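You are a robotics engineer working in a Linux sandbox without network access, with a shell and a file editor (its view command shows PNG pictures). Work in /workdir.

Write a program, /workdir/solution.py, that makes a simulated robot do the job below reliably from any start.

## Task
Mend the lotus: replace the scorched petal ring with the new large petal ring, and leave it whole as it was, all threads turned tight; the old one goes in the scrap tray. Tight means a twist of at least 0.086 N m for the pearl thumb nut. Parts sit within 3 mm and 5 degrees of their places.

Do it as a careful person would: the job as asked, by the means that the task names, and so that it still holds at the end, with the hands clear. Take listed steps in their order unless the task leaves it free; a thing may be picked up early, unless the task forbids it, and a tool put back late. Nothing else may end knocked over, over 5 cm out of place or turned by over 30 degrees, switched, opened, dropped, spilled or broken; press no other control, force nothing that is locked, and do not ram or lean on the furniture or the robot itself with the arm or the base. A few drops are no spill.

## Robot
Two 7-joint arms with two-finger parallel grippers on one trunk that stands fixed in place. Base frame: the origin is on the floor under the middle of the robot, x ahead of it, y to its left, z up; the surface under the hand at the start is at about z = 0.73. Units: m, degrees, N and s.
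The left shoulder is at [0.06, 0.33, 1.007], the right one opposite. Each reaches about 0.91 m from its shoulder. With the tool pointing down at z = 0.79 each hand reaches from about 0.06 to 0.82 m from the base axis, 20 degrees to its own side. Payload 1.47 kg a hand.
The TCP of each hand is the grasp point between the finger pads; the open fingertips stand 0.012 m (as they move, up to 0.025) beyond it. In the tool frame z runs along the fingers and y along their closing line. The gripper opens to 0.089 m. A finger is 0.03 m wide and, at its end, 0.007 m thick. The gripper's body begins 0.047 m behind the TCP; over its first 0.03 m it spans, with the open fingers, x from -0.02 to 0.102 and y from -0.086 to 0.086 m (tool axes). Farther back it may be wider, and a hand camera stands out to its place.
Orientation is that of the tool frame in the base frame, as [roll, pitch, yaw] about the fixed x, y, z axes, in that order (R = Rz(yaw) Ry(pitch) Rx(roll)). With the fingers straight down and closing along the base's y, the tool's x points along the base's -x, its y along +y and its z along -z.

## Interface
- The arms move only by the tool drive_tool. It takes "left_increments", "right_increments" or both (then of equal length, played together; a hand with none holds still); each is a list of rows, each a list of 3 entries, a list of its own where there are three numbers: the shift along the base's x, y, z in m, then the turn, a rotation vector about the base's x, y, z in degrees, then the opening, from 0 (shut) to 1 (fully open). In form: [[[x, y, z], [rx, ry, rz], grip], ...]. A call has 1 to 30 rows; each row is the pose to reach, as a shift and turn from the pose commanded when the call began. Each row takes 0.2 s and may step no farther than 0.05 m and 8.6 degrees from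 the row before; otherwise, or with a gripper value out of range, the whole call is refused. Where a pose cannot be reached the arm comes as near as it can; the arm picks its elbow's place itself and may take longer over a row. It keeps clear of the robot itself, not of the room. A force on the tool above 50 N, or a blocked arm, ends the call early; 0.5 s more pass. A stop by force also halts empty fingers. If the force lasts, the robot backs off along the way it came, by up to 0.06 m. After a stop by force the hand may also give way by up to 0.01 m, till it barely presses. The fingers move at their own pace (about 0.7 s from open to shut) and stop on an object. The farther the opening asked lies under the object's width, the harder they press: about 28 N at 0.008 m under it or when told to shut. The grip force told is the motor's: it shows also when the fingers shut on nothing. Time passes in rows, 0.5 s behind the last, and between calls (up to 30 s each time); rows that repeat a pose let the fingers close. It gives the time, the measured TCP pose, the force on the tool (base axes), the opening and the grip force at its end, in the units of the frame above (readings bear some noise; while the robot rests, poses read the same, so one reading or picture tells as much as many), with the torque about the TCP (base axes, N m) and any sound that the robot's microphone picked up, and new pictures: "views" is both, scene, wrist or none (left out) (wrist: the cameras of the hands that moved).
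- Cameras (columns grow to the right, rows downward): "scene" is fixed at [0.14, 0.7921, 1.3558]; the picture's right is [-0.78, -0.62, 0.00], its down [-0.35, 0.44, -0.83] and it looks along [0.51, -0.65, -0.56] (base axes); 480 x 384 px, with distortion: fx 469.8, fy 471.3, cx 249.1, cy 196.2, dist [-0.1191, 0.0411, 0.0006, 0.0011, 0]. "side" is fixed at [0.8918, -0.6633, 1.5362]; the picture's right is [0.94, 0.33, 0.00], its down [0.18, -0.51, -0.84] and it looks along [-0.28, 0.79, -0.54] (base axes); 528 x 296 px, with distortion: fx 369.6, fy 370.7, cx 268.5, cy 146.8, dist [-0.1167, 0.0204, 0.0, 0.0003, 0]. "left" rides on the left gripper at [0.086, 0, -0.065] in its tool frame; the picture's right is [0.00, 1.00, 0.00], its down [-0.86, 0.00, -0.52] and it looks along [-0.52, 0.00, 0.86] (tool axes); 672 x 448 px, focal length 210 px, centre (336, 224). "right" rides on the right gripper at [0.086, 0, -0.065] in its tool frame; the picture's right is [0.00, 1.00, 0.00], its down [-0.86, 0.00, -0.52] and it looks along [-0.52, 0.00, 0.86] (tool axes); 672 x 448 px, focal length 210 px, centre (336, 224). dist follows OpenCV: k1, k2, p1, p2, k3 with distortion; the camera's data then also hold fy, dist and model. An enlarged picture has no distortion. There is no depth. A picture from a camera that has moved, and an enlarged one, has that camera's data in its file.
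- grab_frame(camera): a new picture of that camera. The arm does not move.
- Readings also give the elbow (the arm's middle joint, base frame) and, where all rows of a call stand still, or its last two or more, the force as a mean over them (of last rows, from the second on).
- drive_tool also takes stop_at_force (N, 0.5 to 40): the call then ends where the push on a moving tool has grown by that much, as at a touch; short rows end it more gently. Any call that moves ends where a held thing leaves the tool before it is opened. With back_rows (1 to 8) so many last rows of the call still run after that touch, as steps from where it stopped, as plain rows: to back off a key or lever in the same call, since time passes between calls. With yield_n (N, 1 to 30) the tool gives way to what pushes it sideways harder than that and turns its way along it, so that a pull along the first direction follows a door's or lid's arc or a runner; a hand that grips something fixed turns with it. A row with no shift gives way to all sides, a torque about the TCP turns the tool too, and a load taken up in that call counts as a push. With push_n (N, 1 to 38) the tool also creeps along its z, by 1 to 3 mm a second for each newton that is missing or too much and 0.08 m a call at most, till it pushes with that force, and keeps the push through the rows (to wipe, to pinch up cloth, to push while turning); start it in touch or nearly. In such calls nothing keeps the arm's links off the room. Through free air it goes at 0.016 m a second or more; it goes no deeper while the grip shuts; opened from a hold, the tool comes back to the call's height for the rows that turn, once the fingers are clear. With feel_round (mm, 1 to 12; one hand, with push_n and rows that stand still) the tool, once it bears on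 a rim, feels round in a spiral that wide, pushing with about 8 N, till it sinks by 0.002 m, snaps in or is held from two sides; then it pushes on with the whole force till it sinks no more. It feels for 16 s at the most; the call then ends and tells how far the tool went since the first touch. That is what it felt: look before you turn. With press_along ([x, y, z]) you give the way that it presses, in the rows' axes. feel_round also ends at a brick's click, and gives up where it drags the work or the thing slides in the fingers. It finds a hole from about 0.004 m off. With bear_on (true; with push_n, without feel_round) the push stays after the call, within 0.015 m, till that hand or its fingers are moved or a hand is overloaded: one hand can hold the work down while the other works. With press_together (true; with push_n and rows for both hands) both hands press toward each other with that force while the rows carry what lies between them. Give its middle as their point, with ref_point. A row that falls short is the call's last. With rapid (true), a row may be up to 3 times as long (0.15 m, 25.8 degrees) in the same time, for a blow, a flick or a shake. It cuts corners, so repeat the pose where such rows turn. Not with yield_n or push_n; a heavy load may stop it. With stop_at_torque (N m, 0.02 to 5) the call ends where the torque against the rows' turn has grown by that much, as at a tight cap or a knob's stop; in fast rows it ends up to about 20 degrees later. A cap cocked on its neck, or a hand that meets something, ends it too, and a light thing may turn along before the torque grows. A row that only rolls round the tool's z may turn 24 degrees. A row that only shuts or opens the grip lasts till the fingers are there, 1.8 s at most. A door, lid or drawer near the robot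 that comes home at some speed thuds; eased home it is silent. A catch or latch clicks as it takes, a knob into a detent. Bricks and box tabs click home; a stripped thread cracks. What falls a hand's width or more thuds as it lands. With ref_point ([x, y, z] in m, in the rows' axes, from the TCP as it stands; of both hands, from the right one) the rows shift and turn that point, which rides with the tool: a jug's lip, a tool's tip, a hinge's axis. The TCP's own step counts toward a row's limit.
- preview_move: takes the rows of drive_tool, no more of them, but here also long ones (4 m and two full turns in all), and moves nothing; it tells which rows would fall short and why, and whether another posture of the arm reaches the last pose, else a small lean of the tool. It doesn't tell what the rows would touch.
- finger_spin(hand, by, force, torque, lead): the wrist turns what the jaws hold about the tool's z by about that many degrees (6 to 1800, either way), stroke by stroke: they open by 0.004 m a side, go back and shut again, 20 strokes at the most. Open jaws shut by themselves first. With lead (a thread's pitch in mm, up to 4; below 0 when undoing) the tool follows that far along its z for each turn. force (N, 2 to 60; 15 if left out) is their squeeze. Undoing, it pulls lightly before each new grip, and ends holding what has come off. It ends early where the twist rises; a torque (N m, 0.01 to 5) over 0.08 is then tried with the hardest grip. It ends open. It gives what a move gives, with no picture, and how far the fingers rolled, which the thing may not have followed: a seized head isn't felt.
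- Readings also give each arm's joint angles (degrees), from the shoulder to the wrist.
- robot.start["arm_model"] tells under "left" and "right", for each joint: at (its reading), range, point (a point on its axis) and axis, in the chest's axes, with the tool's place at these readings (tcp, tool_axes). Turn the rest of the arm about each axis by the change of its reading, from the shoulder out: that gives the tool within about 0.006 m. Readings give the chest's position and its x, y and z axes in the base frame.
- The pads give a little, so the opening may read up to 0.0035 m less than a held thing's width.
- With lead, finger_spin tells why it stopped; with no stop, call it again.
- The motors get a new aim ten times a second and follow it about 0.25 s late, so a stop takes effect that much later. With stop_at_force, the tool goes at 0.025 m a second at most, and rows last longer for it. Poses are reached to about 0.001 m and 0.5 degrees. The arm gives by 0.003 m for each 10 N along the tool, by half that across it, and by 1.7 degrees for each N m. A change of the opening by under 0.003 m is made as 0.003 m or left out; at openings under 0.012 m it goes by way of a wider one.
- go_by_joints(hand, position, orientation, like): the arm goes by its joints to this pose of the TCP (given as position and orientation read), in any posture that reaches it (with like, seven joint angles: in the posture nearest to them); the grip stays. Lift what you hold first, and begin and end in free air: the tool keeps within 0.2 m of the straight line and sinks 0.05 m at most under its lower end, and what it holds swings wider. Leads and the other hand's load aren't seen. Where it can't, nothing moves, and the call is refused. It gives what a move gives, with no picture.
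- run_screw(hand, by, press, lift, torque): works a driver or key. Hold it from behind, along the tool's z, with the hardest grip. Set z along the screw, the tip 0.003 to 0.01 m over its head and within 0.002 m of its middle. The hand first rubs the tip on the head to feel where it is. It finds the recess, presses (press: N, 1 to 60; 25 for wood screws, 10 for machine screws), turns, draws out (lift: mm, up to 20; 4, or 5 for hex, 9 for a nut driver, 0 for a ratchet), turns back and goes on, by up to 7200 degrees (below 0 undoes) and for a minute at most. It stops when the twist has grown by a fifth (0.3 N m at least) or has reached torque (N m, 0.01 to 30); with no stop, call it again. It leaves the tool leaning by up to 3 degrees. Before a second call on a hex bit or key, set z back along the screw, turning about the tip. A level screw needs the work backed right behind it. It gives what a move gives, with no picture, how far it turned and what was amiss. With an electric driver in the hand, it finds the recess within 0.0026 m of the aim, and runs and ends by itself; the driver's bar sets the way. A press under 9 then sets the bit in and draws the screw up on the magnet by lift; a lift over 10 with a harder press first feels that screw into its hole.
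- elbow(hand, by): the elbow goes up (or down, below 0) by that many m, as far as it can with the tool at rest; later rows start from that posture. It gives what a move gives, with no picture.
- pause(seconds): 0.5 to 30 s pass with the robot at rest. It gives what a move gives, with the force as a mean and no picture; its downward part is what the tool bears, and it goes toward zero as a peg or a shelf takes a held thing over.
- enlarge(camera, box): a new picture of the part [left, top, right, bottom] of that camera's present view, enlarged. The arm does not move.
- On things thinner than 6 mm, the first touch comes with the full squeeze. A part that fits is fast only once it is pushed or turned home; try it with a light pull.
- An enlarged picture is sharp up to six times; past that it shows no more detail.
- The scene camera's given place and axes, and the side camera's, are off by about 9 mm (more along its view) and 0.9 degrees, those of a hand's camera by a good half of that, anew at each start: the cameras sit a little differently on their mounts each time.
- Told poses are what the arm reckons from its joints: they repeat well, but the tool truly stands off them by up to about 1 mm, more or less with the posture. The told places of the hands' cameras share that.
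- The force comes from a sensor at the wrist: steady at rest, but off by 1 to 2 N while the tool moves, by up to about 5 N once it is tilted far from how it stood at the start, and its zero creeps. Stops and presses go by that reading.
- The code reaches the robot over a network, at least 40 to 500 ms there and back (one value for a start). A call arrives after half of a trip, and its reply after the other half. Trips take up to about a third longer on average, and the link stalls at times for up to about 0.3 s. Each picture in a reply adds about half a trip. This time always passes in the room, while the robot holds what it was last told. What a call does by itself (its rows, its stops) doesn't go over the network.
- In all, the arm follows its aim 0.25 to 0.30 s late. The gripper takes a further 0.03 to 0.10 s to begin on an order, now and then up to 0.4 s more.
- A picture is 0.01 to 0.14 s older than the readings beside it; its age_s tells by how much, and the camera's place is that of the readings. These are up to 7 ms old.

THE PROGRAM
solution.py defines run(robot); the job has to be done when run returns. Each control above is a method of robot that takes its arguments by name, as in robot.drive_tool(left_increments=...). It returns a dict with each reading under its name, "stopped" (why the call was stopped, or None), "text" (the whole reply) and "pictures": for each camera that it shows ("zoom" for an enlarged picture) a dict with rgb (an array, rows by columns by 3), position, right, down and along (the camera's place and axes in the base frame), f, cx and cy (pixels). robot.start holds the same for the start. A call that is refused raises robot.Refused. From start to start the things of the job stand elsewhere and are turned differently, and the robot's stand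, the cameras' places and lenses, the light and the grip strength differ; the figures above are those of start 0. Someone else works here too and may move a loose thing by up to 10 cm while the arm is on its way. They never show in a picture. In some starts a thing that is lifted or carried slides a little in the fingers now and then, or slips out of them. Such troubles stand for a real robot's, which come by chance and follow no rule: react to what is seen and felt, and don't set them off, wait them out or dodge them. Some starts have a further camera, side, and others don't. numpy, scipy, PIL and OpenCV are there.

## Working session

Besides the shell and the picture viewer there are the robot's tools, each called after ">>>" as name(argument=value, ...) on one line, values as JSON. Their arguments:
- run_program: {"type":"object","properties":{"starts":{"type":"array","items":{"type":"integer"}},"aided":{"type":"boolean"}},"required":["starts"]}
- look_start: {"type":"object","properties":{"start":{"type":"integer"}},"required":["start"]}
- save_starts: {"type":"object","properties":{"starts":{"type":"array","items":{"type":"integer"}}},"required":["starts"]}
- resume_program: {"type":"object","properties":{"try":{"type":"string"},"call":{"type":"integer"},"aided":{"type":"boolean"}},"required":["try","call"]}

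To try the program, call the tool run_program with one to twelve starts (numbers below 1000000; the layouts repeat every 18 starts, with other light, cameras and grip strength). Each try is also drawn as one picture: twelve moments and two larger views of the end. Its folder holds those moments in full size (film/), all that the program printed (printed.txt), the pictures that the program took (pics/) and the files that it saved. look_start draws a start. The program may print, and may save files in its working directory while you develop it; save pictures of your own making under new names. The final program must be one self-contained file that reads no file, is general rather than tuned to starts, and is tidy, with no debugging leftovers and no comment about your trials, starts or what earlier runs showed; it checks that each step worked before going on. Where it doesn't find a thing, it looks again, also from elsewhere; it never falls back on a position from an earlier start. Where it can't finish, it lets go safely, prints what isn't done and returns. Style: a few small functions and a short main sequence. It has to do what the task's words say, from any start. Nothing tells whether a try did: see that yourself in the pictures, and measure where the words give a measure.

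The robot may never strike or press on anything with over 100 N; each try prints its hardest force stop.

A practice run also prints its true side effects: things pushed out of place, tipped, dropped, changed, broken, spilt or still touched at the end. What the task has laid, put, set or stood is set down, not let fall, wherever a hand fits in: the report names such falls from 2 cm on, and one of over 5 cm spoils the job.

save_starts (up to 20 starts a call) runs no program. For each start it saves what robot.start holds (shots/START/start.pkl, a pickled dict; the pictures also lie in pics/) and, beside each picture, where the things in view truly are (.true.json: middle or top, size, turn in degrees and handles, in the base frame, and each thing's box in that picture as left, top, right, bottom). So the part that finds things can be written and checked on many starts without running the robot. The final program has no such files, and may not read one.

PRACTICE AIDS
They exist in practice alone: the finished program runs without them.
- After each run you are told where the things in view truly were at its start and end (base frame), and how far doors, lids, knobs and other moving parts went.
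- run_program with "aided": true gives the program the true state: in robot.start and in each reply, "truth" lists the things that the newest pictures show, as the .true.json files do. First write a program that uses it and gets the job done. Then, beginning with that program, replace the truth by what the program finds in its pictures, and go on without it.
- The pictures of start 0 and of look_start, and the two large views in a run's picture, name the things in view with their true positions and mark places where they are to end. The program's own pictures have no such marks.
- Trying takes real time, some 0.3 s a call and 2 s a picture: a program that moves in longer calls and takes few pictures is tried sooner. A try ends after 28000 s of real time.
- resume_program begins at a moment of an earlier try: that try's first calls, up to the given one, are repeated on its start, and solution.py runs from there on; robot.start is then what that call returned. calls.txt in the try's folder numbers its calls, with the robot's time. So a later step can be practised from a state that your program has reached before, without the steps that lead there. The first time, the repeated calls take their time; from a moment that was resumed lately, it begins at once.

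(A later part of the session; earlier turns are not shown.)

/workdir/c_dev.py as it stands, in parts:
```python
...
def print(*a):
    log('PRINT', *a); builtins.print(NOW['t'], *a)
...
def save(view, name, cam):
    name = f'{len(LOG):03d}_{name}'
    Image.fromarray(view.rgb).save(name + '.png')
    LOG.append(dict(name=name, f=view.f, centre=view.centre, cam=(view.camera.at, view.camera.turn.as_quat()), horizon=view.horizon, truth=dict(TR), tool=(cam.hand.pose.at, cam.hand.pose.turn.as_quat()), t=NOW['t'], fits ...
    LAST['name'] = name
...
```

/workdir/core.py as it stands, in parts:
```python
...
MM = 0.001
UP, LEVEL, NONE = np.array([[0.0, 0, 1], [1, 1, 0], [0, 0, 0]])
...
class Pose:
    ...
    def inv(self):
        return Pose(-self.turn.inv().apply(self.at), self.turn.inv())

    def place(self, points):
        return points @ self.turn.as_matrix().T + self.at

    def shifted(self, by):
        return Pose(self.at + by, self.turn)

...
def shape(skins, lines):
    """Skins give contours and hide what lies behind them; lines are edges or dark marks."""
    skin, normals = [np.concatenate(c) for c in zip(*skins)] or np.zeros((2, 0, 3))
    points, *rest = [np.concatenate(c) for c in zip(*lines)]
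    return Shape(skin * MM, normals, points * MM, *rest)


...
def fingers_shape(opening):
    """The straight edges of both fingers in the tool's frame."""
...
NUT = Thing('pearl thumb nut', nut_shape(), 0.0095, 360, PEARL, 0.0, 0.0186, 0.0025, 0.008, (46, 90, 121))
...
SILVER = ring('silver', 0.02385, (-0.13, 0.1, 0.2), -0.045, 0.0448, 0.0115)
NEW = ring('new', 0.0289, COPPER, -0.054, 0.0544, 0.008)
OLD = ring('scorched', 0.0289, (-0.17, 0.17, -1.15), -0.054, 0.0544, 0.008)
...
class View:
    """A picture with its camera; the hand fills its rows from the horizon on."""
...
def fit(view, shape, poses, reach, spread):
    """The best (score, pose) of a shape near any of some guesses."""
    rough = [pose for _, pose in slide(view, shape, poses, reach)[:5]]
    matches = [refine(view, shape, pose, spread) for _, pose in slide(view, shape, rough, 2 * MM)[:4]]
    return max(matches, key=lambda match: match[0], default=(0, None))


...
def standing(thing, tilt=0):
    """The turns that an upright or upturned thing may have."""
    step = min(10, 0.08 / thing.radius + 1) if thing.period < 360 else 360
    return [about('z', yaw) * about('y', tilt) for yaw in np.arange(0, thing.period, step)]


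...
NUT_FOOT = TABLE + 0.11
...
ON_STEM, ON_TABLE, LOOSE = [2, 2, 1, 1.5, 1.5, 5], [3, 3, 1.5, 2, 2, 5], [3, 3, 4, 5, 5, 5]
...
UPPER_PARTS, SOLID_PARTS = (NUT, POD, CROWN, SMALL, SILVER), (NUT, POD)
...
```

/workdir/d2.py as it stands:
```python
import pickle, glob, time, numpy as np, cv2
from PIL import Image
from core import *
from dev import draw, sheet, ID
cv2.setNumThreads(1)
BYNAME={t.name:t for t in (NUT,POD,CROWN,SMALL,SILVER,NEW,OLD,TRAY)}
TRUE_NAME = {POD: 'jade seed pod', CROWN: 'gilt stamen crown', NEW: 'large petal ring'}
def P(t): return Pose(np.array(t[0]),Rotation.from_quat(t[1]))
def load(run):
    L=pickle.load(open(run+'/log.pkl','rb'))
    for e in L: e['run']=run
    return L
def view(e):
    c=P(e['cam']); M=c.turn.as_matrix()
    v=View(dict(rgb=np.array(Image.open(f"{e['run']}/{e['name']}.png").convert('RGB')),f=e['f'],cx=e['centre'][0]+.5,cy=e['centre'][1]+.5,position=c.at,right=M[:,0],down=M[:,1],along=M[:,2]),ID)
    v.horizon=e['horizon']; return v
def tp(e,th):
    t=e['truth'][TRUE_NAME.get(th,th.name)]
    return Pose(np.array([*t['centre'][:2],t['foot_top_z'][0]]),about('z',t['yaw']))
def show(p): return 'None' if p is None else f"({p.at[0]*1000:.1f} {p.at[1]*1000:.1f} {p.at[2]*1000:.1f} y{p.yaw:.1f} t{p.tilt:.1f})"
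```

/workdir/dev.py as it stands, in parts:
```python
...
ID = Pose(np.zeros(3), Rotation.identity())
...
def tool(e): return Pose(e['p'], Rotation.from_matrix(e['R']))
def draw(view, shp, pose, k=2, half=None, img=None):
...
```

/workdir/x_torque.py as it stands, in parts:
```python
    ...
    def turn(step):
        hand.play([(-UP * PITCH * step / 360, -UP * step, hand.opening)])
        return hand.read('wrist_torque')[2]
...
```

View /workdir/runs/033_start58/film.png

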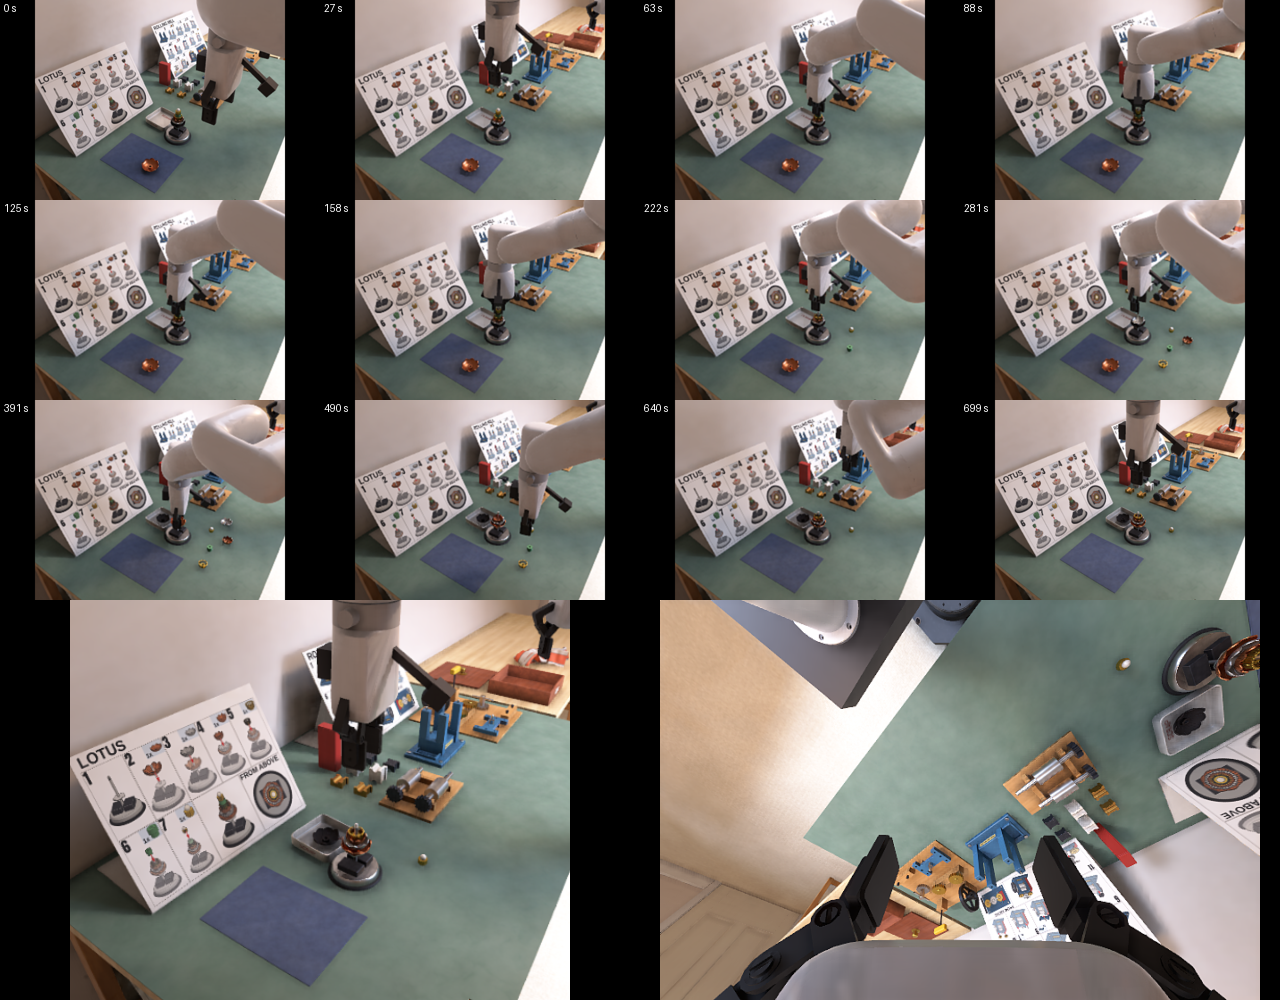

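```bash
cd /workdir && cat c_dev.py; cat brief.sh; cat g1.py; cat x_torque2.py
```

```text
# ================================================================ DEV HARNESS
import builtins, pickle, time, traceback
from PIL import Image
TR, LOG, NOW = {}, [], {'t': 0}
TRUE_NAME = {POD: 'jade seed pod', CROWN: 'gilt stamen crown', NEW: 'large petal ring'}
def log(*a):
    with open('log.txt', 'a') as f: builtins.print(f"{NOW['t']:6.1f}", *a, file=f)
def print(*a):
    log('PRINT', *a); builtins.print(NOW['t'], *a)
def show(p):
    return 'None' if p is None else f"({p.at[0]*1000:.1f} {p.at[1]*1000:.1f} {p.at[2]*1000:.1f} y{p.yaw:.1f} t{p.tilt:.1f})"
def truth(thing):
    t = TR.get(TRUE_NAME.get(thing, thing.name))
    return t and dict(c=np.array(t['centre']), foot=t['foot_top_z'][0], yaw=t['yaw'], tilt=t['tilt'])
class Spy:
    def __init__(s, robot):
        s._r, s.start, s.Refused = robot, robot.start, robot.Refused; s.note(robot.start)
    def note(s, r):
        NOW['t'] = r.get('time_s', NOW['t'])
        t = r.get('truth')
        if t: TR.update({x['name']: x for x in (t['things'] if isinstance(t, dict) else t)})
    def __getattr__(s, name):
        def call(**kw):
            r = getattr(s._r, name)(**kw); s.note(r)
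            if name in ('drive_tool', 'finger_spin', 'elbow'):
                extra = [l[:160] for l in r['text'].split('\n') if not l.startswith(('left', 'right', 'chest', 'time_s', 'stop', 'picture', 'truth'))]
                st = str(r['stopped'] or '')
                log('    .', name[0], len(kw.get('left_increments', [])), *[str(r['left_' + k]).replace(', ', ' ') for k in ['position', 'orientation', 'ft_force', 'grip_width', 'finger_force']], np.round(r['left_joint angles']).astype(int).tolist() if len(kw.get('left_increments', [])) > 8 or name == 'elbow' else '', 'TOUCH' if 'force on the tool ch' in st else 'STOP ' + st[:120] if st else '', *extra)
            return r
        return call
def _wrap(name, describe=lambda a, out: ''):
    f = globals()[name]
    def g(*a, **k):
        log('>', name, *[x.name for x in a if isinstance(x, Thing)])
        return f(*a, **k)
    g.__name__ = name; globals()[name] = g
for _n in 'push_out clear scrap mount find_lotus take_off pick_up set_down park over_stem feel_down put_on unscrew start_thread screw_on recover survey is_threaded withdraw check_lotus'.split(): _wrap(_n)
_fit, _recognise, _close, _wide, _roomiest, _inspect, _run = fit, recognise, Camera.close, Camera.wide, roomiest, inspect, run
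LAST = {}
def save(view, name, cam):
    name = f'{len(LOG):03d}_{name}'
    Image.fromarray(view.rgb).save(name + '.png')
    LOG.append(dict(name=name, f=view.f, centre=view.centre, cam=(view.camera.at, view.camera.turn.as_quat()), horizon=view.horizon, truth=dict(TR), tool=(cam.hand.pose.at, cam.hand.pose.turn.as_quat()), t=NOW['t'], fits=[]))
    LAST['name'] = name
def close(self, point, radius):
    v = _close(self, point, radius); save(v, 'close', self); return v
def wide(self):
    v = _wide(self); save(v, 'wide', self); log('  wide', LAST['name']); return v
Camera.close, Camera.wide = close, wide
def fit(view, shape, poses, reach, spread):
    s, p = _fit(view, shape, poses, reach, spread); LAST['fit'] = s, p
    if p: LOG[-1]['fits'].append((s, p.at, p.turn.as_quat()))
    if len(shape.skin) == 0: log('  calib', round(s, 2))
    return s, p
def err(thing, p):
    t = truth(thing)
    if not t or not p: return ''
    c = p.place(UP * (thing.shape.skin[:, 2].max() / 2 if thing is not TRAY else 0))
    return f"ERR {(c[0]-t['c'][0])*1000:.1f} {(c[1]-t['c'][1])*1000:.1f} {(p.at[2]-t['foot'])*1000:.1f} yaw {wrapped(p.yaw-t['yaw'], thing.period):.1f} truetilt {t['tilt']}"
def recognise(bench, thing, guesses, reach, spread):
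    LAST['fit'] = 0, None; t0 = time.process_time()
    p = _recognise(bench, thing, guesses, reach, spread)
    s, q = LAST['fit'] if thing is not TRAY else (0, p)
    LOG[-1].update(thing=thing.name, ok=bool(p), table=bench.table.colour, guess=(guesses[0].at, guesses[0].turn.as_quat()))
    log('  see', LAST['name'][:3], thing.name, 'OK' if p else 'NO', f'{s:.2f}', show(q), err(thing, q), f'n={len(guesses)} {time.process_time()-t0:.1f}s')
    pickle.dump(LOG, open('log.pkl', 'wb'))
    return p
def roomiest(*a, **k):
    t0 = time.process_time(); p = _roomiest(*a, **k)
    log('  best', show(p), 'twist', round(twist(p)), 'z', np.round(p.turn.apply(UP), 2), 'awk', round(float(awkwardness(p))), f'{time.process_time()-t0:.1f}s')
    return p
def inspect(bench, parts):
    out = _inspect(bench, parts)
    for (th, p), f in zip(out.items(), LOG[-1]['fits']): log('  inspect', LAST['name'][:3], th.name, f'{f[0]:.2f}', show(p), err(th, p))
    pickle.dump(LOG, open('log.pkl', 'wb'))
    return out
def run(robot):
    try: MAIN(Spy(robot))
    except Exception:
        log(traceback.format_exc()); raise
MAIN = _run
#!/bin/sh
grep -v '    \. ' $1/log.txt | grep -E 'DROP|MISHAP|RESULT|best|see.*OK|PRINT' | grep -v 'tray' | awk '(!/best/ || (!/t180.0/ && !/ 920.0 /)) && !/see.*t0\.[0-9]\)/' | sed -E 's/ petal ring|pearl thumb |stamen |seed //g; s/n=[0-9]+ [0-9.]+s//; s/\{.*//; s/ z \[.*\]//; s/ERR.*truetilt/tt/' | cut -c1-110
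import sys
from d2 import *
imgs=[]
for a in sys.argv[1:]:
    run,ids=a.split(':'); L=load('runs/'+run)
    for i in ids.split(','):
        e=L[int(i)]; v=view(e)
        if e['fits'] and 'thing' in e:
            s,at,q=e['fits'][-1]; imgs.append(draw(v,BYNAME[e['thing']].shape,P((at,q)),k=1)); print(a,i,round(s,2),show(P((at,q))))
        else: imgs.append(v.rgb)
n=len(imgs); cols=min(3,n)
o=Image.new('RGB',(450*cols,300*((n+cols-1)//cols)))
for k,i in enumerate(imgs): o.paste(Image.fromarray(i).resize((450,300),Image.LANCZOS),(k%cols*450,k//cols*300))
o.save('v/g1.png')


def MAIN(robot):
    rng = np.random.default_rng(int(abs(robot.start['left_position'][1] * 1e6)))
    bench = Bench(robot); hand = bench.hand
    get_ready(bench, robot)
    insist(find_lotus, bench, NUT)
    hand.grip(NUT.width + 0.012)
    pose = bench.seats[NUT]
    _, grasp = min(grasps(NUT, pose.levelled(), [0]), key=lambda o: o[0] + awkwardness(o[1]))
    travel(bench, grasp.raised_to(OVER_LOTUS))
    zero = close_on(hand, NUT, pose, grasp); ease(hand, zero)
    height = hand.aim.at[2]
    def state():
        robot.grab_frame(camera='left'); return truth(NUT)['yaw'], truth(POD)['yaw']
    for T in [0.13, 0.16, 0.19] * 4:
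        hand.load = None; hand.grip(NUT.width + 0.009); hand.go(Pose(bench.stem, down(hand.aim.yaw)).raised_to(height))
        regrip(bench, WOUND)
        back = rng.choice([25, 40, 90, 140, 200, 290])
        stroke(hand, WOUND + back, hand.aim.at)
        n0, p0 = state(); hand.load = None
        hand.adopt(robot.finger_spin(hand='left', by=1100, force=20, lead=PITCH / MM, torque=T))
        r = hand.reply; n1, p1 = state()
        print(f"T {T} back {back} nut {n0:.0f}>{n1:.0f} pod {p0:.0f}>{p1:.0f}", 'ROSE' if 'rose to the torque' in str(r['stopped']) else str(r['stopped'])[:90], r.get('fingers rolled'), r.get('strokes'), 'CRACK' if 'crack' in r['text'] else '')
    for T in (0.22, 0.26, 0.3, 0.4):
        hand.adopt(robot.finger_spin(hand='left', by=200, force=20, lead=PITCH / MM, torque=T))
        r = hand.reply; n1, p1 = state()
        print(f"T {T} nut {n1:.0f} pod {p1:.0f}", 'ROSE' if 'rose to the torque' in str(r['stopped']) else str(r['stopped'])[:90], r.get('fingers rolled'), r.get('strokes'), 'CRACK' if 'crack' in r['text'] else '')
    hand.grip(0.03); go_home(hand)
```

View /workdir/runs/033_start55/film.png

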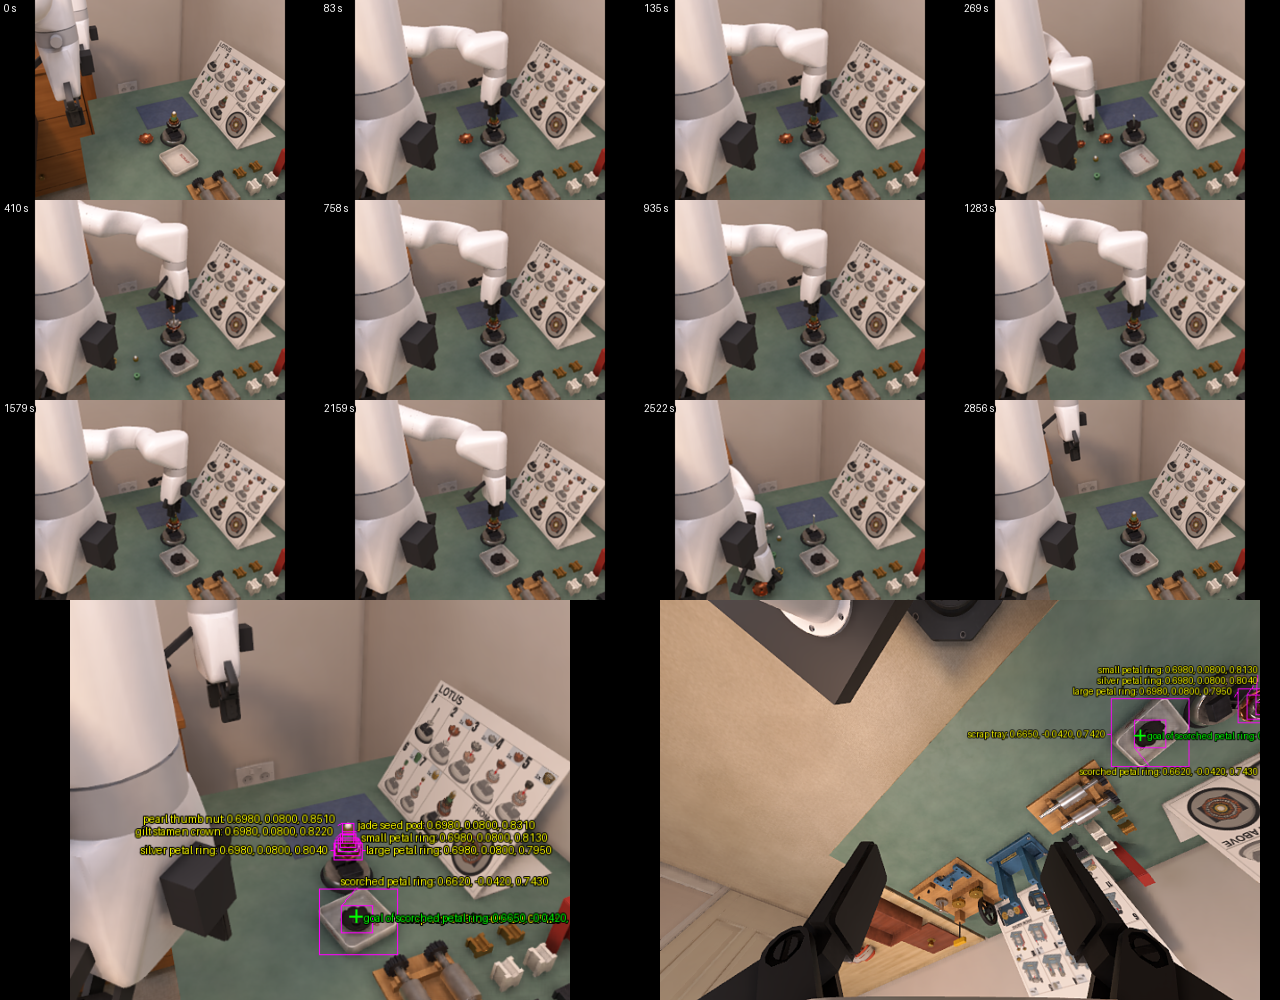

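```bash
cd /workdir && awk '{k=$4; if (k==p) n++; else {if (p!="") printf "%s@%s(%s)x%d ", substr(p,1,4), c, t, n; p=k; n=1; c=$1; t=$2}} END {printf "%s@%s x%d\n", p, c, n}' runs/033_start55/calls.txt | fold -w 200
```

```text
driv@1(4.7)x2 go_b@3(7.0)x1 driv@4(7.8)x2 enla@6(9.3)x1 driv@7(10.9)x1 grab@8(11.0)x1 enla@9(11.4)x1 driv@10(12.8)x2 enla@12(15.8)x1 driv@13(24.1)x1 grab@14(24.2)x1 enla@15(24.7)x1 driv@16(27.0)x1 gra
b@17(27.1)x1 enla@18(27.5)x1 driv@19(29.0)x2 enla@21(32.2)x1 driv@22(33.6)x70 elbo@92(136.7)x1 driv@93(139.5)x1 grab@94(139.5)x1 driv@95(141.5)x7 grab@102(156.4)x1 enla@103(157.1)x1 driv@104(160.2)x2 
enla@106(163.4)x1 driv@107(166.2)x6 grab@113(176.1)x1 driv@114(178.5)x5 grab@119(185.8)x1 enla@120(186.8)x1 driv@121(192.0)x2 enla@123(195.2)x1 driv@124(196.7)x5 grab@129(206.6)x1 driv@130(208.6)x5 gr
ab@135(215.6)x1 enla@136(217.0)x1 driv@137(224.3)x2 enla@139(227.5)x1 driv@140(229.3)x5 grab@145(238.7)x1 driv@146(240.9)x5 grab@151(247.2)x1 enla@152(247.6)x1 driv@153(249.4)x2 enla@155(251.9)x1 driv
@156(254.0)x5 grab@161(264.4)x1 driv@162(266.4)x5 grab@167(273.2)x1 enla@168(273.7)x1 driv@169(278.4)x1 grab@170(278.5)x1 enla@171(278.8)x1 driv@172(280.3)x2 enla@174(283.7)x1 driv@175(286.4)x5 grab@1
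80(298.3)x1 enla@181(298.7)x1 driv@182(303.8)x5 grab@187(314.0)x1 enla@188(314.4)x1 driv@189(316.5)x1 grab@190(316.6)x1 enla@191(316.9)x1 driv@192(320.8)x1 grab@193(321.0)x1 enla@194(321.7)x1 driv@195
(324.4)x1 grab@196(324.5)x1 driv@197(325.6)x2 enla@199(327.3)x1 driv@200(329.5)x5 enla@205(337.0)x1 driv@206(339.2)x14 enla@220(354.9)x1 driv@221(358.9)x1 grab@222(358.9)x1 enla@223(359.2)x1 driv@224(
361.3)x1 grab@225(361.4)x1 driv@226(362.7)x2 enla@228(365.0)x1 driv@229(366.9)x5 enla@234(375.4)x1 driv@235(377.2)x14 enla@249(391.6)x1 driv@250(395.3)x1 grab@251(395.4)x1 enla@252(395.8)x1 driv@253(3
97.7)x1 grab@254(397.7)x1 driv@255(399.1)x2 enla@257(400.5)x1 driv@258(402.1)x5 enla@263(409.9)x1 driv@264(411.6)x14 enla@278(425.5)x1 driv@279(429.8)x1 grab@280(429.9)x1 enla@281(431.5)x1 driv@282(43
8.8)x1 grab@283(438.8)x1 driv@284(440.3)x2 enla@286(441.8)x1 driv@287(443.6)x5 enla@292(452.2)x1 driv@293(453.8)x14 enla@307(466.8)x1 driv@308(470.6)x1 grab@309(470.7)x1 enla@310(471.6)x1 driv@311(475
.3)x1 grab@312(475.4)x1 driv@313(476.8)x2 enla@315(478.7)x1 driv@316(480.2)x5 enla@321(489.2)x1 driv@322(490.5)x15 enla@337(504.2)x1 driv@338(507.6)x1 grab@339(507.6)x1 enla@340(508.2)x1 driv@341(510.
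8)x1 grab@342(510.8)x1 driv@343(512.3)x2 enla@345(513.7)x1 driv@346(515.0)x5 enla@351(523.1)x1 driv@352(524.5)x38 fing@390(646.1)x1 driv@391(647.3)x4 enla@395(653.8)x1 driv@396(655.2)x2 enla@398(656.0
)x1 driv@399(666.1)x2 enla@401(667.0)x1 driv@402(668.4)x86 go_b@488(797.6)x1 driv@489(799.6)x2 enla@491(802.8)x1 driv@492(804.1)x92 go_b@584(945.5)x1 driv@585(946.6)x2 enla@587(949.8)x1 driv@588(951.3
)x76 go_b@664(1073.2)x1 driv@665(1074.4)x2 enla@667(1077.6)x1 driv@668(1079.0)x78 go_b@746(1204.4)x1 driv@747(1205.6)x2 enla@749(1209.4)x1 driv@750(1211.6)x77 go_b@827(1335.8)x1 driv@828(1337.0)x2 enl
a@830(1340.2)x1 driv@831(1341.6)x78 go_b@909(1463.9)x1 driv@910(1465.1)x2 enla@912(1468.3)x1 driv@913(1469.7)x89 go_b@1002(1611.4)x1 driv@1003(1612.6)x2 enla@1005(1616.4)x1 driv@1006(1618.6)x129 go_b@
1135(1819.8)x1 driv@1136(1821.0)x2 enla@1138(1824.2)x1 driv@1139(1826.3)x14 elbo@1153(1843.1)x1 driv@1154(1845.5)x1 grab@1155(1845.6)x1 driv@1156(1847.5)x7 grab@1163(1862.2)x1 enla@1164(1863.0)x1 driv
@1165(1865.5)x2 enla@1167(1867.3)x1 driv@1168(1869.2)x6 grab@1174(1878.9)x1 driv@1175(1881.1)x5 grab@1180(1887.9)x1 enla@1181(1888.6)x1 driv@1182(1892.9)x2 enla@1184(1896.1)x1 driv@1185(1898.5)x5 grab
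@1190(1907.7)x1 driv@1191(1909.5)x5 grab@1196(1916.0)x1 enla@1197(1917.7)x1 driv@1198(1923.8)x2 enla@1200(1926.8)x1 driv@1201(1928.7)x5 grab@1206(1938.9)x1 driv@1207(1940.8)x5 grab@1212(1947.7)x1 enla
@1213(1948.0)x1 driv@1214(1949.8)x2 enla@1216(1953.1)x1 driv@1217(1954.9)x5 grab@1222(1965.1)x1 driv@1223(1968.2)x5 grab@1228(1975.8)x1 enla@1229(1976.2)x1 driv@1230(1978.3)x1 grab@1231(1978.4)x1 enla
@1232(1978.7)x1 driv@1233(1980.3)x1 grab@1234(1980.4)x1 driv@1235(1981.5)x2 enla@1237(1984.2)x1 driv@1238(1985.6)x6 enla@1244(1994.9)x1 driv@1245(1996.3)x14 enla@1259(2010.4)x1 driv@1260(2014.3)x1 gra
b@1261(2014.3)x1 enla@1262(2014.6)x1 driv@1263(2016.1)x1 grab@1264(2016.1)x1 driv@1265(2017.4)x2 enla@1267(2019.3)x1 driv@1268(2020.7)x5 enla@1273(2029.3)x1 driv@1274(2030.6)x14 enla@1288(2044.3)x1 dr
iv@1289(2047.9)x1 grab@1290(2047.9)x1 enla@1291(2049.0)x1 driv@1292(2053.3)x1 grab@1293(2053.4)x1 driv@1294(2054.8)x2 enla@1296(2056.2)x1 driv@1297(2057.7)x5 enla@1302(2065.7)x1 driv@1303(2067.1)x14 e
nla@1317(2079.9)x1 driv@1318(2082.9)x1 grab@1319(2083.0)x1 enla@1320(2083.6)x1 driv@1321(2086.9)x1 grab@1322(2087.0)x1 driv@1323(2088.3)x2 enla@1325(2090.2)x1 driv@1326(2091.4)x5 enla@1331(2099.6)x1 d
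riv@1332(2100.8)x15 enla@1347(2114.6)x1 driv@1348(2117.2)x1 grab@1349(2117.2)x1 enla@1350(2117.7)x1 driv@1351(2119.8)x1 grab@1352(2119.9)x1 driv@1353(2121.2)x2 enla@1355(2122.9)x1 driv@1356(2124.0)x5 
enla@1361(2132.3)x1 driv@1362(2134.2)x37 fing@1399(2235.6)x1 driv@1400(2236.6)x4 enla@1404(2240.6)x1 driv@1405(2242.1)x2 enla@1407(2243.0)x1 driv@1408(2251.6)x2 enla@1410(2252.5)x1 driv@1411(2253.9)x7
4 grab@1485(2361.7)x1 driv@1486(2364.7)x7 grab@1493(2380.0)x1 enla@1494(2380.5)x1 driv@1495(2383.1)x2 enla@1497(2384.9)x1 driv@1498(2386.5)x6 grab@1504(2395.8)x1 driv@1505(2397.8)x5 grab@1510(2404.1)x
1 enla@1511(2404.7)x1 driv@1512(2409.4)x2 enla@1514(2412.0)x1 driv@1515(2413.4)x5 grab@1520(2422.3)x1 driv@1521(2424.1)x5 grab@1526(2431.1)x1 enla@1527(2432.7)x1 driv@1528(2440.0)x2 enla@1530(2443.6)x
1 driv@1531(2446.2)x6 grab@1537(2457.2)x1 driv@1538(2459.0)x5 grab@1543(2465.3)x1 enla@1544(2465.6)x1 driv@1545(2467.5)x2 enla@1547(2470.7)x1 driv@1548(2472.4)x5 grab@1553(2482.6)x1 driv@1554(2485.9)x
5 grab@1559(2493.6)x1 enla@1560(2493.9)x1 driv@1561(2495.9)x2 enla@1563(2498.5)x1 driv@1564(2500.3)x5 grab@1569(2511.8)x1 driv@1570(2516.3)x6 grab@1576(2525.9)x1 enla@1577(2526.4)x1 driv@1578(2528.9)x
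1 grab@1579(2528.9)x1 enla@1580(2529.5)x1 driv@1581(2531.6)x1 grab@1582(2531.6)x1 driv@1583(2532.8)x2 enla@1585(2535.9)x1 driv@1586(2538.1)x6 enla@1592(2549.0)x1 driv@1593(2551.4)x13 enla@1606(2563.7)
x1 driv@1607(2567.3)x1 grab@1608(2567.3)x1 enla@1609(2567.7)x1 driv@1610(2569.3)x1 grab@1611(2569.4)x1 driv@1612(2570.7)x2 enla@1614(2573.4)x1 driv@1615(2575.3)x6 enla@1621(2585.0)x1 driv@1622(2586.4)
x14 enla@1636(2600.8)x1 driv@1637(2604.8)x1 grab@1638(2604.8)x1 enla@1639(2605.2)x1 driv@1640(2606.7)x1 grab@1641(2606.7)x1 driv@1642(2608.0)x2 enla@1644(2609.5)x1 driv@1645(2610.9)x5 enla@1650(2619.4
)x1 driv@1651(2620.8)x14 enla@1665(2634.5)x1 driv@1666(2638.4)x1 grab@1667(2638.4)x1 enla@1668(2639.3)x1 driv@1669(2644.0)x1 grab@1670(2644.0)x1 driv@1671(2645.5)x2 enla@1673(2646.9)x1 driv@1674(2648.
5)x5 enla@1679(2657.1)x1 driv@1680(2658.8)x14 enla@1694(2672.2)x1 driv@1695(2675.4)x1 grab@1696(2675.4)x1 enla@1697(2676.4)x1 driv@1698(2679.9)x1 grab@1699(2680.0)x1 driv@1700(2681.3)x2 enla@1702(2682
.8)x1 driv@1703(2684.3)x5 enla@1708(2692.3)x1 driv@1709(2693.7)x15 enla@1724(2707.6)x1 driv@1725(2710.3)x1 grab@1726(2710.3)x1 enla@1727(2710.9)x1 driv@1728(2713.8)x1 grab@1729(2713.9)x1 driv@1730(271
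5.3)x2 enla@1732(2716.9)x1 driv@1733(2718.1)x5 enla@1738(2725.8)x1 driv@1739(2726.9)x38 fing@1777(2827.5)x1 driv@1778(2828.5)x4 enla@1782(2834.5)x1 driv@1783(2835.8)x2 enla@1785(2836.6)x1 driv@1786(28
46.5)x1 grab@1787(2846.6)x1 enla@1788(2846.9)x1 driv@1789(2848.9)x1 grab@1790(2849.0)x1 enla@1791(2849.4)x1 driv@1792(2853.0)x1 go_by_joints@1793 x1
```

```bash
cd /workdir && ls runs/033_start55/pics | head -30; ls runs/033_start55/pics | wc -l; cat runs/033_start55/pics/$(ls runs/033_start55/pics | grep zoom | grep json | head -1); cat d2.py
```

```text
000_left.json
000_left.png
000_right.json
000_right.png
000_scene.json
000_scene.png
000_side.json
000_side.png
007_zoom.json
007_zoom.png
010_left.json
010_left.png
011_zoom.json
011_zoom.png
014_zoom.json
014_zoom.png
017_left.json
017_left.png
018_zoom.json
018_zoom.png
020_left.json
020_left.png
021_zoom.json
021_zoom.png
025_zoom.json
025_zoom.png
1069_zoom.json
1069_zoom.png
114_left.json
114_left.png
404
{"position": [0.4327, 0.1901, 1.1439], "right": [-0.1023, 0.9947, -0.0035], "down": [0.8488, 0.089, 0.5212], "along": [0.5188, 0.0503, -0.8534], "f": 691.5, "cx": 339.3, "cy": -52.7, "age_s": 0.032}import pickle, glob, time, numpy as np, cv2
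from PIL import Image
from core import *
from dev import draw, sheet, ID
cv2.setNumThreads(1)
BYNAME={t.name:t for t in (NUT,POD,CROWN,SMALL,SILVER,NEW,OLD,TRAY)}
TRUE_NAME = {POD: 'jade seed pod', CROWN: 'gilt stamen crown', NEW: 'large petal ring'}
def P(t): return Pose(np.array(t[0]),Rotation.from_quat(t[1]))
def load(run):
    L=pickle.load(open(run+'/log.pkl','rb'))
    for e in L: e['run']=run
    return L
def view(e):
    c=P(e['cam']); M=c.turn.as_matrix()
    v=View(dict(rgb=np.array(Image.open(f"{e['run']}/{e['name']}.png").convert('RGB')),f=e['f'],cx=e['centre'][0]+.5,cy=e['centre'][1]+.5,position=c.at,right=M[:,0],down=M[:,1],along=M[:,2]),ID)
    v.horizon=e['horizon']; return v
def tp(e,th):
    t=e['truth'][TRUE_NAME.get(th,th.name)]
    return Pose(np.array([*t['centre'][:2],t['foot_top_z'][0]]),about('z',t['yaw']))
def show(p): return 'None' if p is None else f"({p.at[0]*1000:.1f} {p.at[1]*1000:.1f} {p.at[2]*1000:.1f} y{p.yaw:.1f} t{p.tilt:.1f})"
```

```bash
cd /workdir && ls runs/033_start55/pics | grep zoom.png | sort -n | tr '\n' ' '; echo; grep -c . runs/033_start55/calls.txt; grep -E "enlarge" runs/033_start55/calls.txt | awk '{printf "%s ", $1}'; echo; cat dev.py | head -40
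```

```text
007_zoom.png 011_zoom.png 014_zoom.png 018_zoom.png 021_zoom.png 025_zoom.png 125_zoom.png 129_zoom.png 145_zoom.png 149_zoom.png 164_zoom.png 168_zoom.png 182_zoom.png 185_zoom.png 200_zoom.png 203_zoom.png 207_zoom.png 214_zoom.png 222_zoom.png 226_zoom.png 229_zoom.png 234_zoom.png 241_zoom.png 257_zoom.png 260_zoom.png 265_zoom.png 272_zoom.png 288_zoom.png 291_zoom.png 296_zoom.png 302_zoom.png 318_zoom.png 321_zoom.png 327_zoom.png 333_zoom.png 349_zoom.png 352_zoom.png 357_zoom.png 364_zoom.png 380_zoom.png 383_zoom.png 388_zoom.png 395_zoom.png 442_zoom.png 445_zoom.png 448_zoom.png 542_zoom.png 641_zoom.png 723_zoom.png 807_zoom.png 890_zoom.png 974_zoom.png 1069_zoom.png 1204_zoom.png 1231_zoom.png 1234_zoom.png 1248_zoom.png 1251_zoom.png 1264_zoom.png 1267_zoom.png 1281_zoom.png 1284_zoom.png 1297_zoom.png 1300_zoom.png 1305_zoom.png 1312_zoom.png 1327_zoom.png 1330_zoom.png 1335_zoom.png 1341_zoom.png 1356_zoom.png 1360_zoom.png 1365_zoom.png 1371_zoom.png 1386_zoom.png 1389_zoom.png 1394_zoom.png 1400_zoom.png 1416_zoom.png 1419_zoom.png 1424_zoom.png 1430_zoom.png 1474_zoom.png 1477_zoom.png 1480_zoom.png 1565_zoom.png 1568_zoom.png 1583_zoom.png 1586_zoom.png 1599_zoom.png 1602_zoom.png 1616_zoom.png 1619_zoom.png 1632_zoom.png 1635_zoom.png 1650_zoom.png 1653_zoom.png 1658_zoom.png 1665_zoom.png 1679_zoom.png 1682_zoom.png 1687_zoom.png 1694_zoom.png 1709_zoom.png 1712_zoom.png 1717_zoom.png 1723_zoom.png 1738_zoom.png 1741_zoom.png 1746_zoom.png 1753_zoom.png 1768_zoom.png 1771_zoom.png 1776_zoom.png 1782_zoom.png 1798_zoom.png 1801_zoom.png 1806_zoom.png 1812_zoom.png 1857_zoom.png 1860_zoom.png 1863_zoom.png 1866_zoom.png 
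1793
6 9 12 15 18 21 103 106 120 123 136 139 152 155 168 171 174 181 188 191 194 199 205 220 223 228 234 249 252 257 263 278 281 286 292 307 310 315 321 337 340 345 351 395 398 401 491 587 667 749 830 912 1005 1138 1164 1167 1181 1184 1197 1200 1213 1216 1229 1232 1237 1244 1259 1262 1267 1273 1288 1291 1296 1302 1317 1320 1325 1331 1347 1350 1355 1361 1404 1407 1410 1494 1497 1511 1514 1527 1530 1544 1547 1560 1563 1577 1580 1585 1592 1606 1609 1614 1621 1636 1639 1644 1650 1665 1668 1673 1679 1694 1697 1702 1708 1724 1727 1732 1738 1782 1785 1788 1791 
import pickle, glob, time, numpy as np, cv2
from PIL import Image
from core import *
cv2.setNumThreads(1)
NAMES = dict(pearl='pearl thumb nut', jade='jade seed pod', gilt='gilt stamen crown', small='small petal ring', silver='silver petal ring', scorched='scorched petal ring', large='large petal ring', tray='scrap tray')
THING = dict(pearl=NUT, jade=POD, gilt=CROWN, small=SMALL, silver=SILVER, scorched=OLD, large=NEW, tray=TRAY)
RUNS = sorted(glob.glob('runs/010_*')) + ['runs/009_start11', 'runs/009_start14', 'runs/009_start16']
ID = Pose(np.zeros(3), Rotation.identity())
def entries(run, *pats):
    out = []
    for e in pickle.load(open(run + '/log.pkl', 'rb')):
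        if any(p in e['name'] for p in pats):
            e['run'] = run; e['kind'], e['part'] = (e['name'].split('_') + [''])[1:3]; out.append(e)
    return out
def picture(e):
    return dict(e['pic'], rgb=np.array(Image.open(f"{e['run']}/{e['name']}.png").convert('RGB')))
def true_pose(e, part=None):
    t = e['truth'][NAMES[part or e['part']]]
    yaw = -67.5 if t['yaw'] == -67 and e['kind'] == 'on' else t['yaw']
    return Pose(np.array([*t['centre'][:2], t['foot_top_z'][0]]), about('z', yaw))
def tool(e): return Pose(e['p'], Rotation.from_matrix(e['R']))
def draw(view, shp, pose, k=2, half=None, img=None):
    if img is None: img = cv2.resize(view.rgb, None, fx=k, fy=k, interpolation=cv2.INTER_CUBIC)
    _, px, _, d = outline(view, shp, pose)
    for (u, v), dd in zip((px + 0.5) * k - 0.5, d):
        cv2.circle(img, (int(round(u * 4)), int(round(v * 4))), 4, (0, 255, 255) if dd else (255, 0, 255), -1, cv2.LINE_AA, 2)
    if half:
        c = ((view.project(pose.place(UP * 0.01)) + .5) * k); h = int(half * 1000 * view.scale(pose.at) * k)
        img = cv2.getRectSubPix(img, (2 * h, 2 * h), (float(c[0]), float(c[1])))
    return img
def sheet(imgs, name, cols=3, size=500):
    o = Image.new('RGB', (size * cols, size * ((len(imgs) + cols - 1) // cols)))
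    for k, i in enumerate(imgs):
        i = Image.fromarray(i); s = size / max(i.size)
        o.paste(i.resize((int(i.width * s), int(i.height * s)), Image.LANCZOS), (k % cols * size, k // cols * size))
    o.save(name)
def vec(p): return np.r_[p.at*1000, p.turn.as_rotvec(degrees=True)]
```

```bash
cd /workdir && cat > o55.py <<'EOF'
import json, sys
from d2 import *
def pic(run, name):
    j = json.load(open(f'runs/{run}/pics/{name}.json')); j['rgb'] = np.array(Image.open(f'runs/{run}/pics/{name}.png').convert('RGB')); return j
CAM = Pose(np.array([0.086, 0, -0.065]), Rotation.from_matrix(np.array([[0, 1, 0], [-0.855, 0, -0.519], [-0.519, 0, 0.855]]).T))
def calib(run, name='007_zoom'):
    v = View(pic(run, name), ID); tool = v.camera * CAM.inv()
    guesses = [tool.shifted(v.camera.turn.apply(np.array(o) * MM)) for o in product((-8, 0, 8), (-8, 0, 8), range(-20, 21, 3))]
    s, seen = fit(v, fingers_shape(0.040), guesses, 0.006, [9, 9, 9, 1, 1, 1])
    print('calib', round(s, 2))
    return v.camera.inv() * tool * seen.inv() * v.camera
def insp(v, stem, parts, imgs=None):
    poses, cover = {}, np.zeros((0, 3))
    for part in parts:
        foot = (poses[NUT].at if poses else stem) * LEVEL + UP * (NUT_FOOT + part.seat)
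        skin, normals = np.r_[part.shape.skin, cover - foot], np.r_[part.shape.normals, 0 * cover]
        sh = part.shape._replace(skin=skin, normals=normals)
        score, poses[part] = fit(v, sh, [Pose(foot, turn) for turn in standing(part)], 0.002 if poses else 0.012, ON_STEM)
        print('  ', part.name, round(score, 2), show(poses[part]), 'dz', round((poses[part].at[2]-NUT_FOOT-part.seat)/MM,1))
        if imgs is not None and part in (SILVER, NEW, OLD): imgs.append(draw(v, sh, poses[part], k=1))
        cover = np.r_[cover, poses[part].place(part.shape.skin)]
    return poses
if __name__ == '__main__':
    run = '033_start55'; c = calib(run); imgs = []
    for n, parts in (('014', UPPER_PARTS + (OLD,)), ('445', UPPER_PARTS + (NEW,)), ('1477', UPPER_PARTS + (NEW,)), ('1860', UPPER_PARTS + (NEW,))):
        print(n); v = View(pic(run, n + '_zoom'), c); imgs.append(v.rgb); insp(v, np.array([0.698, 0.08, NUT_FOOT]), parts, imgs)
    o = Image.new('RGB', (3 * 480, 4 * 320))
    for k, i in enumerate(imgs): o.paste(Image.fromarray(i).resize((480, 320), Image.LANCZOS), (k % 3 * 480, k // 3 * 320))
    o.save('v/o55.png')
EOF
python o55.py
```

```text
calib 0.87
014
   pearl thumb nut 0.75 (696.4 79.8 839.7 y-0.1 t0.6) dz -0.3
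   seed pod 0.64 (696.4 79.8 822.0 y18.0 t0.2) dz 0.0
   stamen crown 0.48 (696.4 79.6 812.8 y7.2 t0.5) dz -0.2
   small petal ring 0.44 (696.5 79.9 803.5 y45.1 t0.8) dz -0.5
   silver petal ring 0.54 (696.6 79.8 794.2 y22.6 t0.4) dz -0.8
   scorched petal ring 0.18 (697.0 80.6 785.8 y33.7 t0.6) dz -0.2
445
   pearl thumb nut 0.77 (696.5 79.7 840.0 y-0.1 t0.6) dz 0.0
   seed pod 0.64 (696.1 79.5 822.5 y2.8 t0.1) dz 0.5
   stamen crown 0.54 (696.2 79.6 812.9 y5.5 t0.5) dz -0.1
   small petal ring 0.46 (696.9 79.5 803.0 y25.7 t0.9) dz -1.0
   silver petal ring 0.53 (696.4 79.4 794.5 y17.9 t0.4) dz -0.5
   new petal ring 0.54 (696.7 79.7 785.1 y42.7 t0.6) dz -0.9
1477
   pearl thumb nut 0.76 (696.3 79.6 839.8 y0.0 t0.6) dz -0.2
   seed pod 0.66 (696.2 79.9 822.1 y17.2 t0.1) dz 0.1
   stamen crown 0.47 (696.5 79.5 812.9 y6.9 t0.3) dz -0.1
   small petal ring 0.46 (696.3 80.1 803.6 y0.1 t1.1) dz -0.4
   silver petal ring 0.54 (696.1 79.6 794.3 y22.6 t0.5) dz -0.7
   new petal ring 0.55 (696.4 79.2 785.1 y32.1 t0.1) dz -0.9
1860
   pearl thumb nut 0.77 (696.7 79.6 839.8 y0.0 t0.6) dz -0.2
   seed pod 0.63 (696.6 79.3 822.0 y16.8 t0.1) dz -0.0
   stamen crown 0.49 (696.2 79.3 813.1 y6.6 t0.4) dz 0.1
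   small petal ring 0.47 (696.4 79.3 803.6 y0.0 t1.0) dz -0.4
   silver petal ring 0.55 (696.4 79.4 794.5 y22.5 t0.5) dz -0.5
   new petal ring 0.51 (697.0 79.6 785.0 y0.7 t0.6) dz -1.0
```

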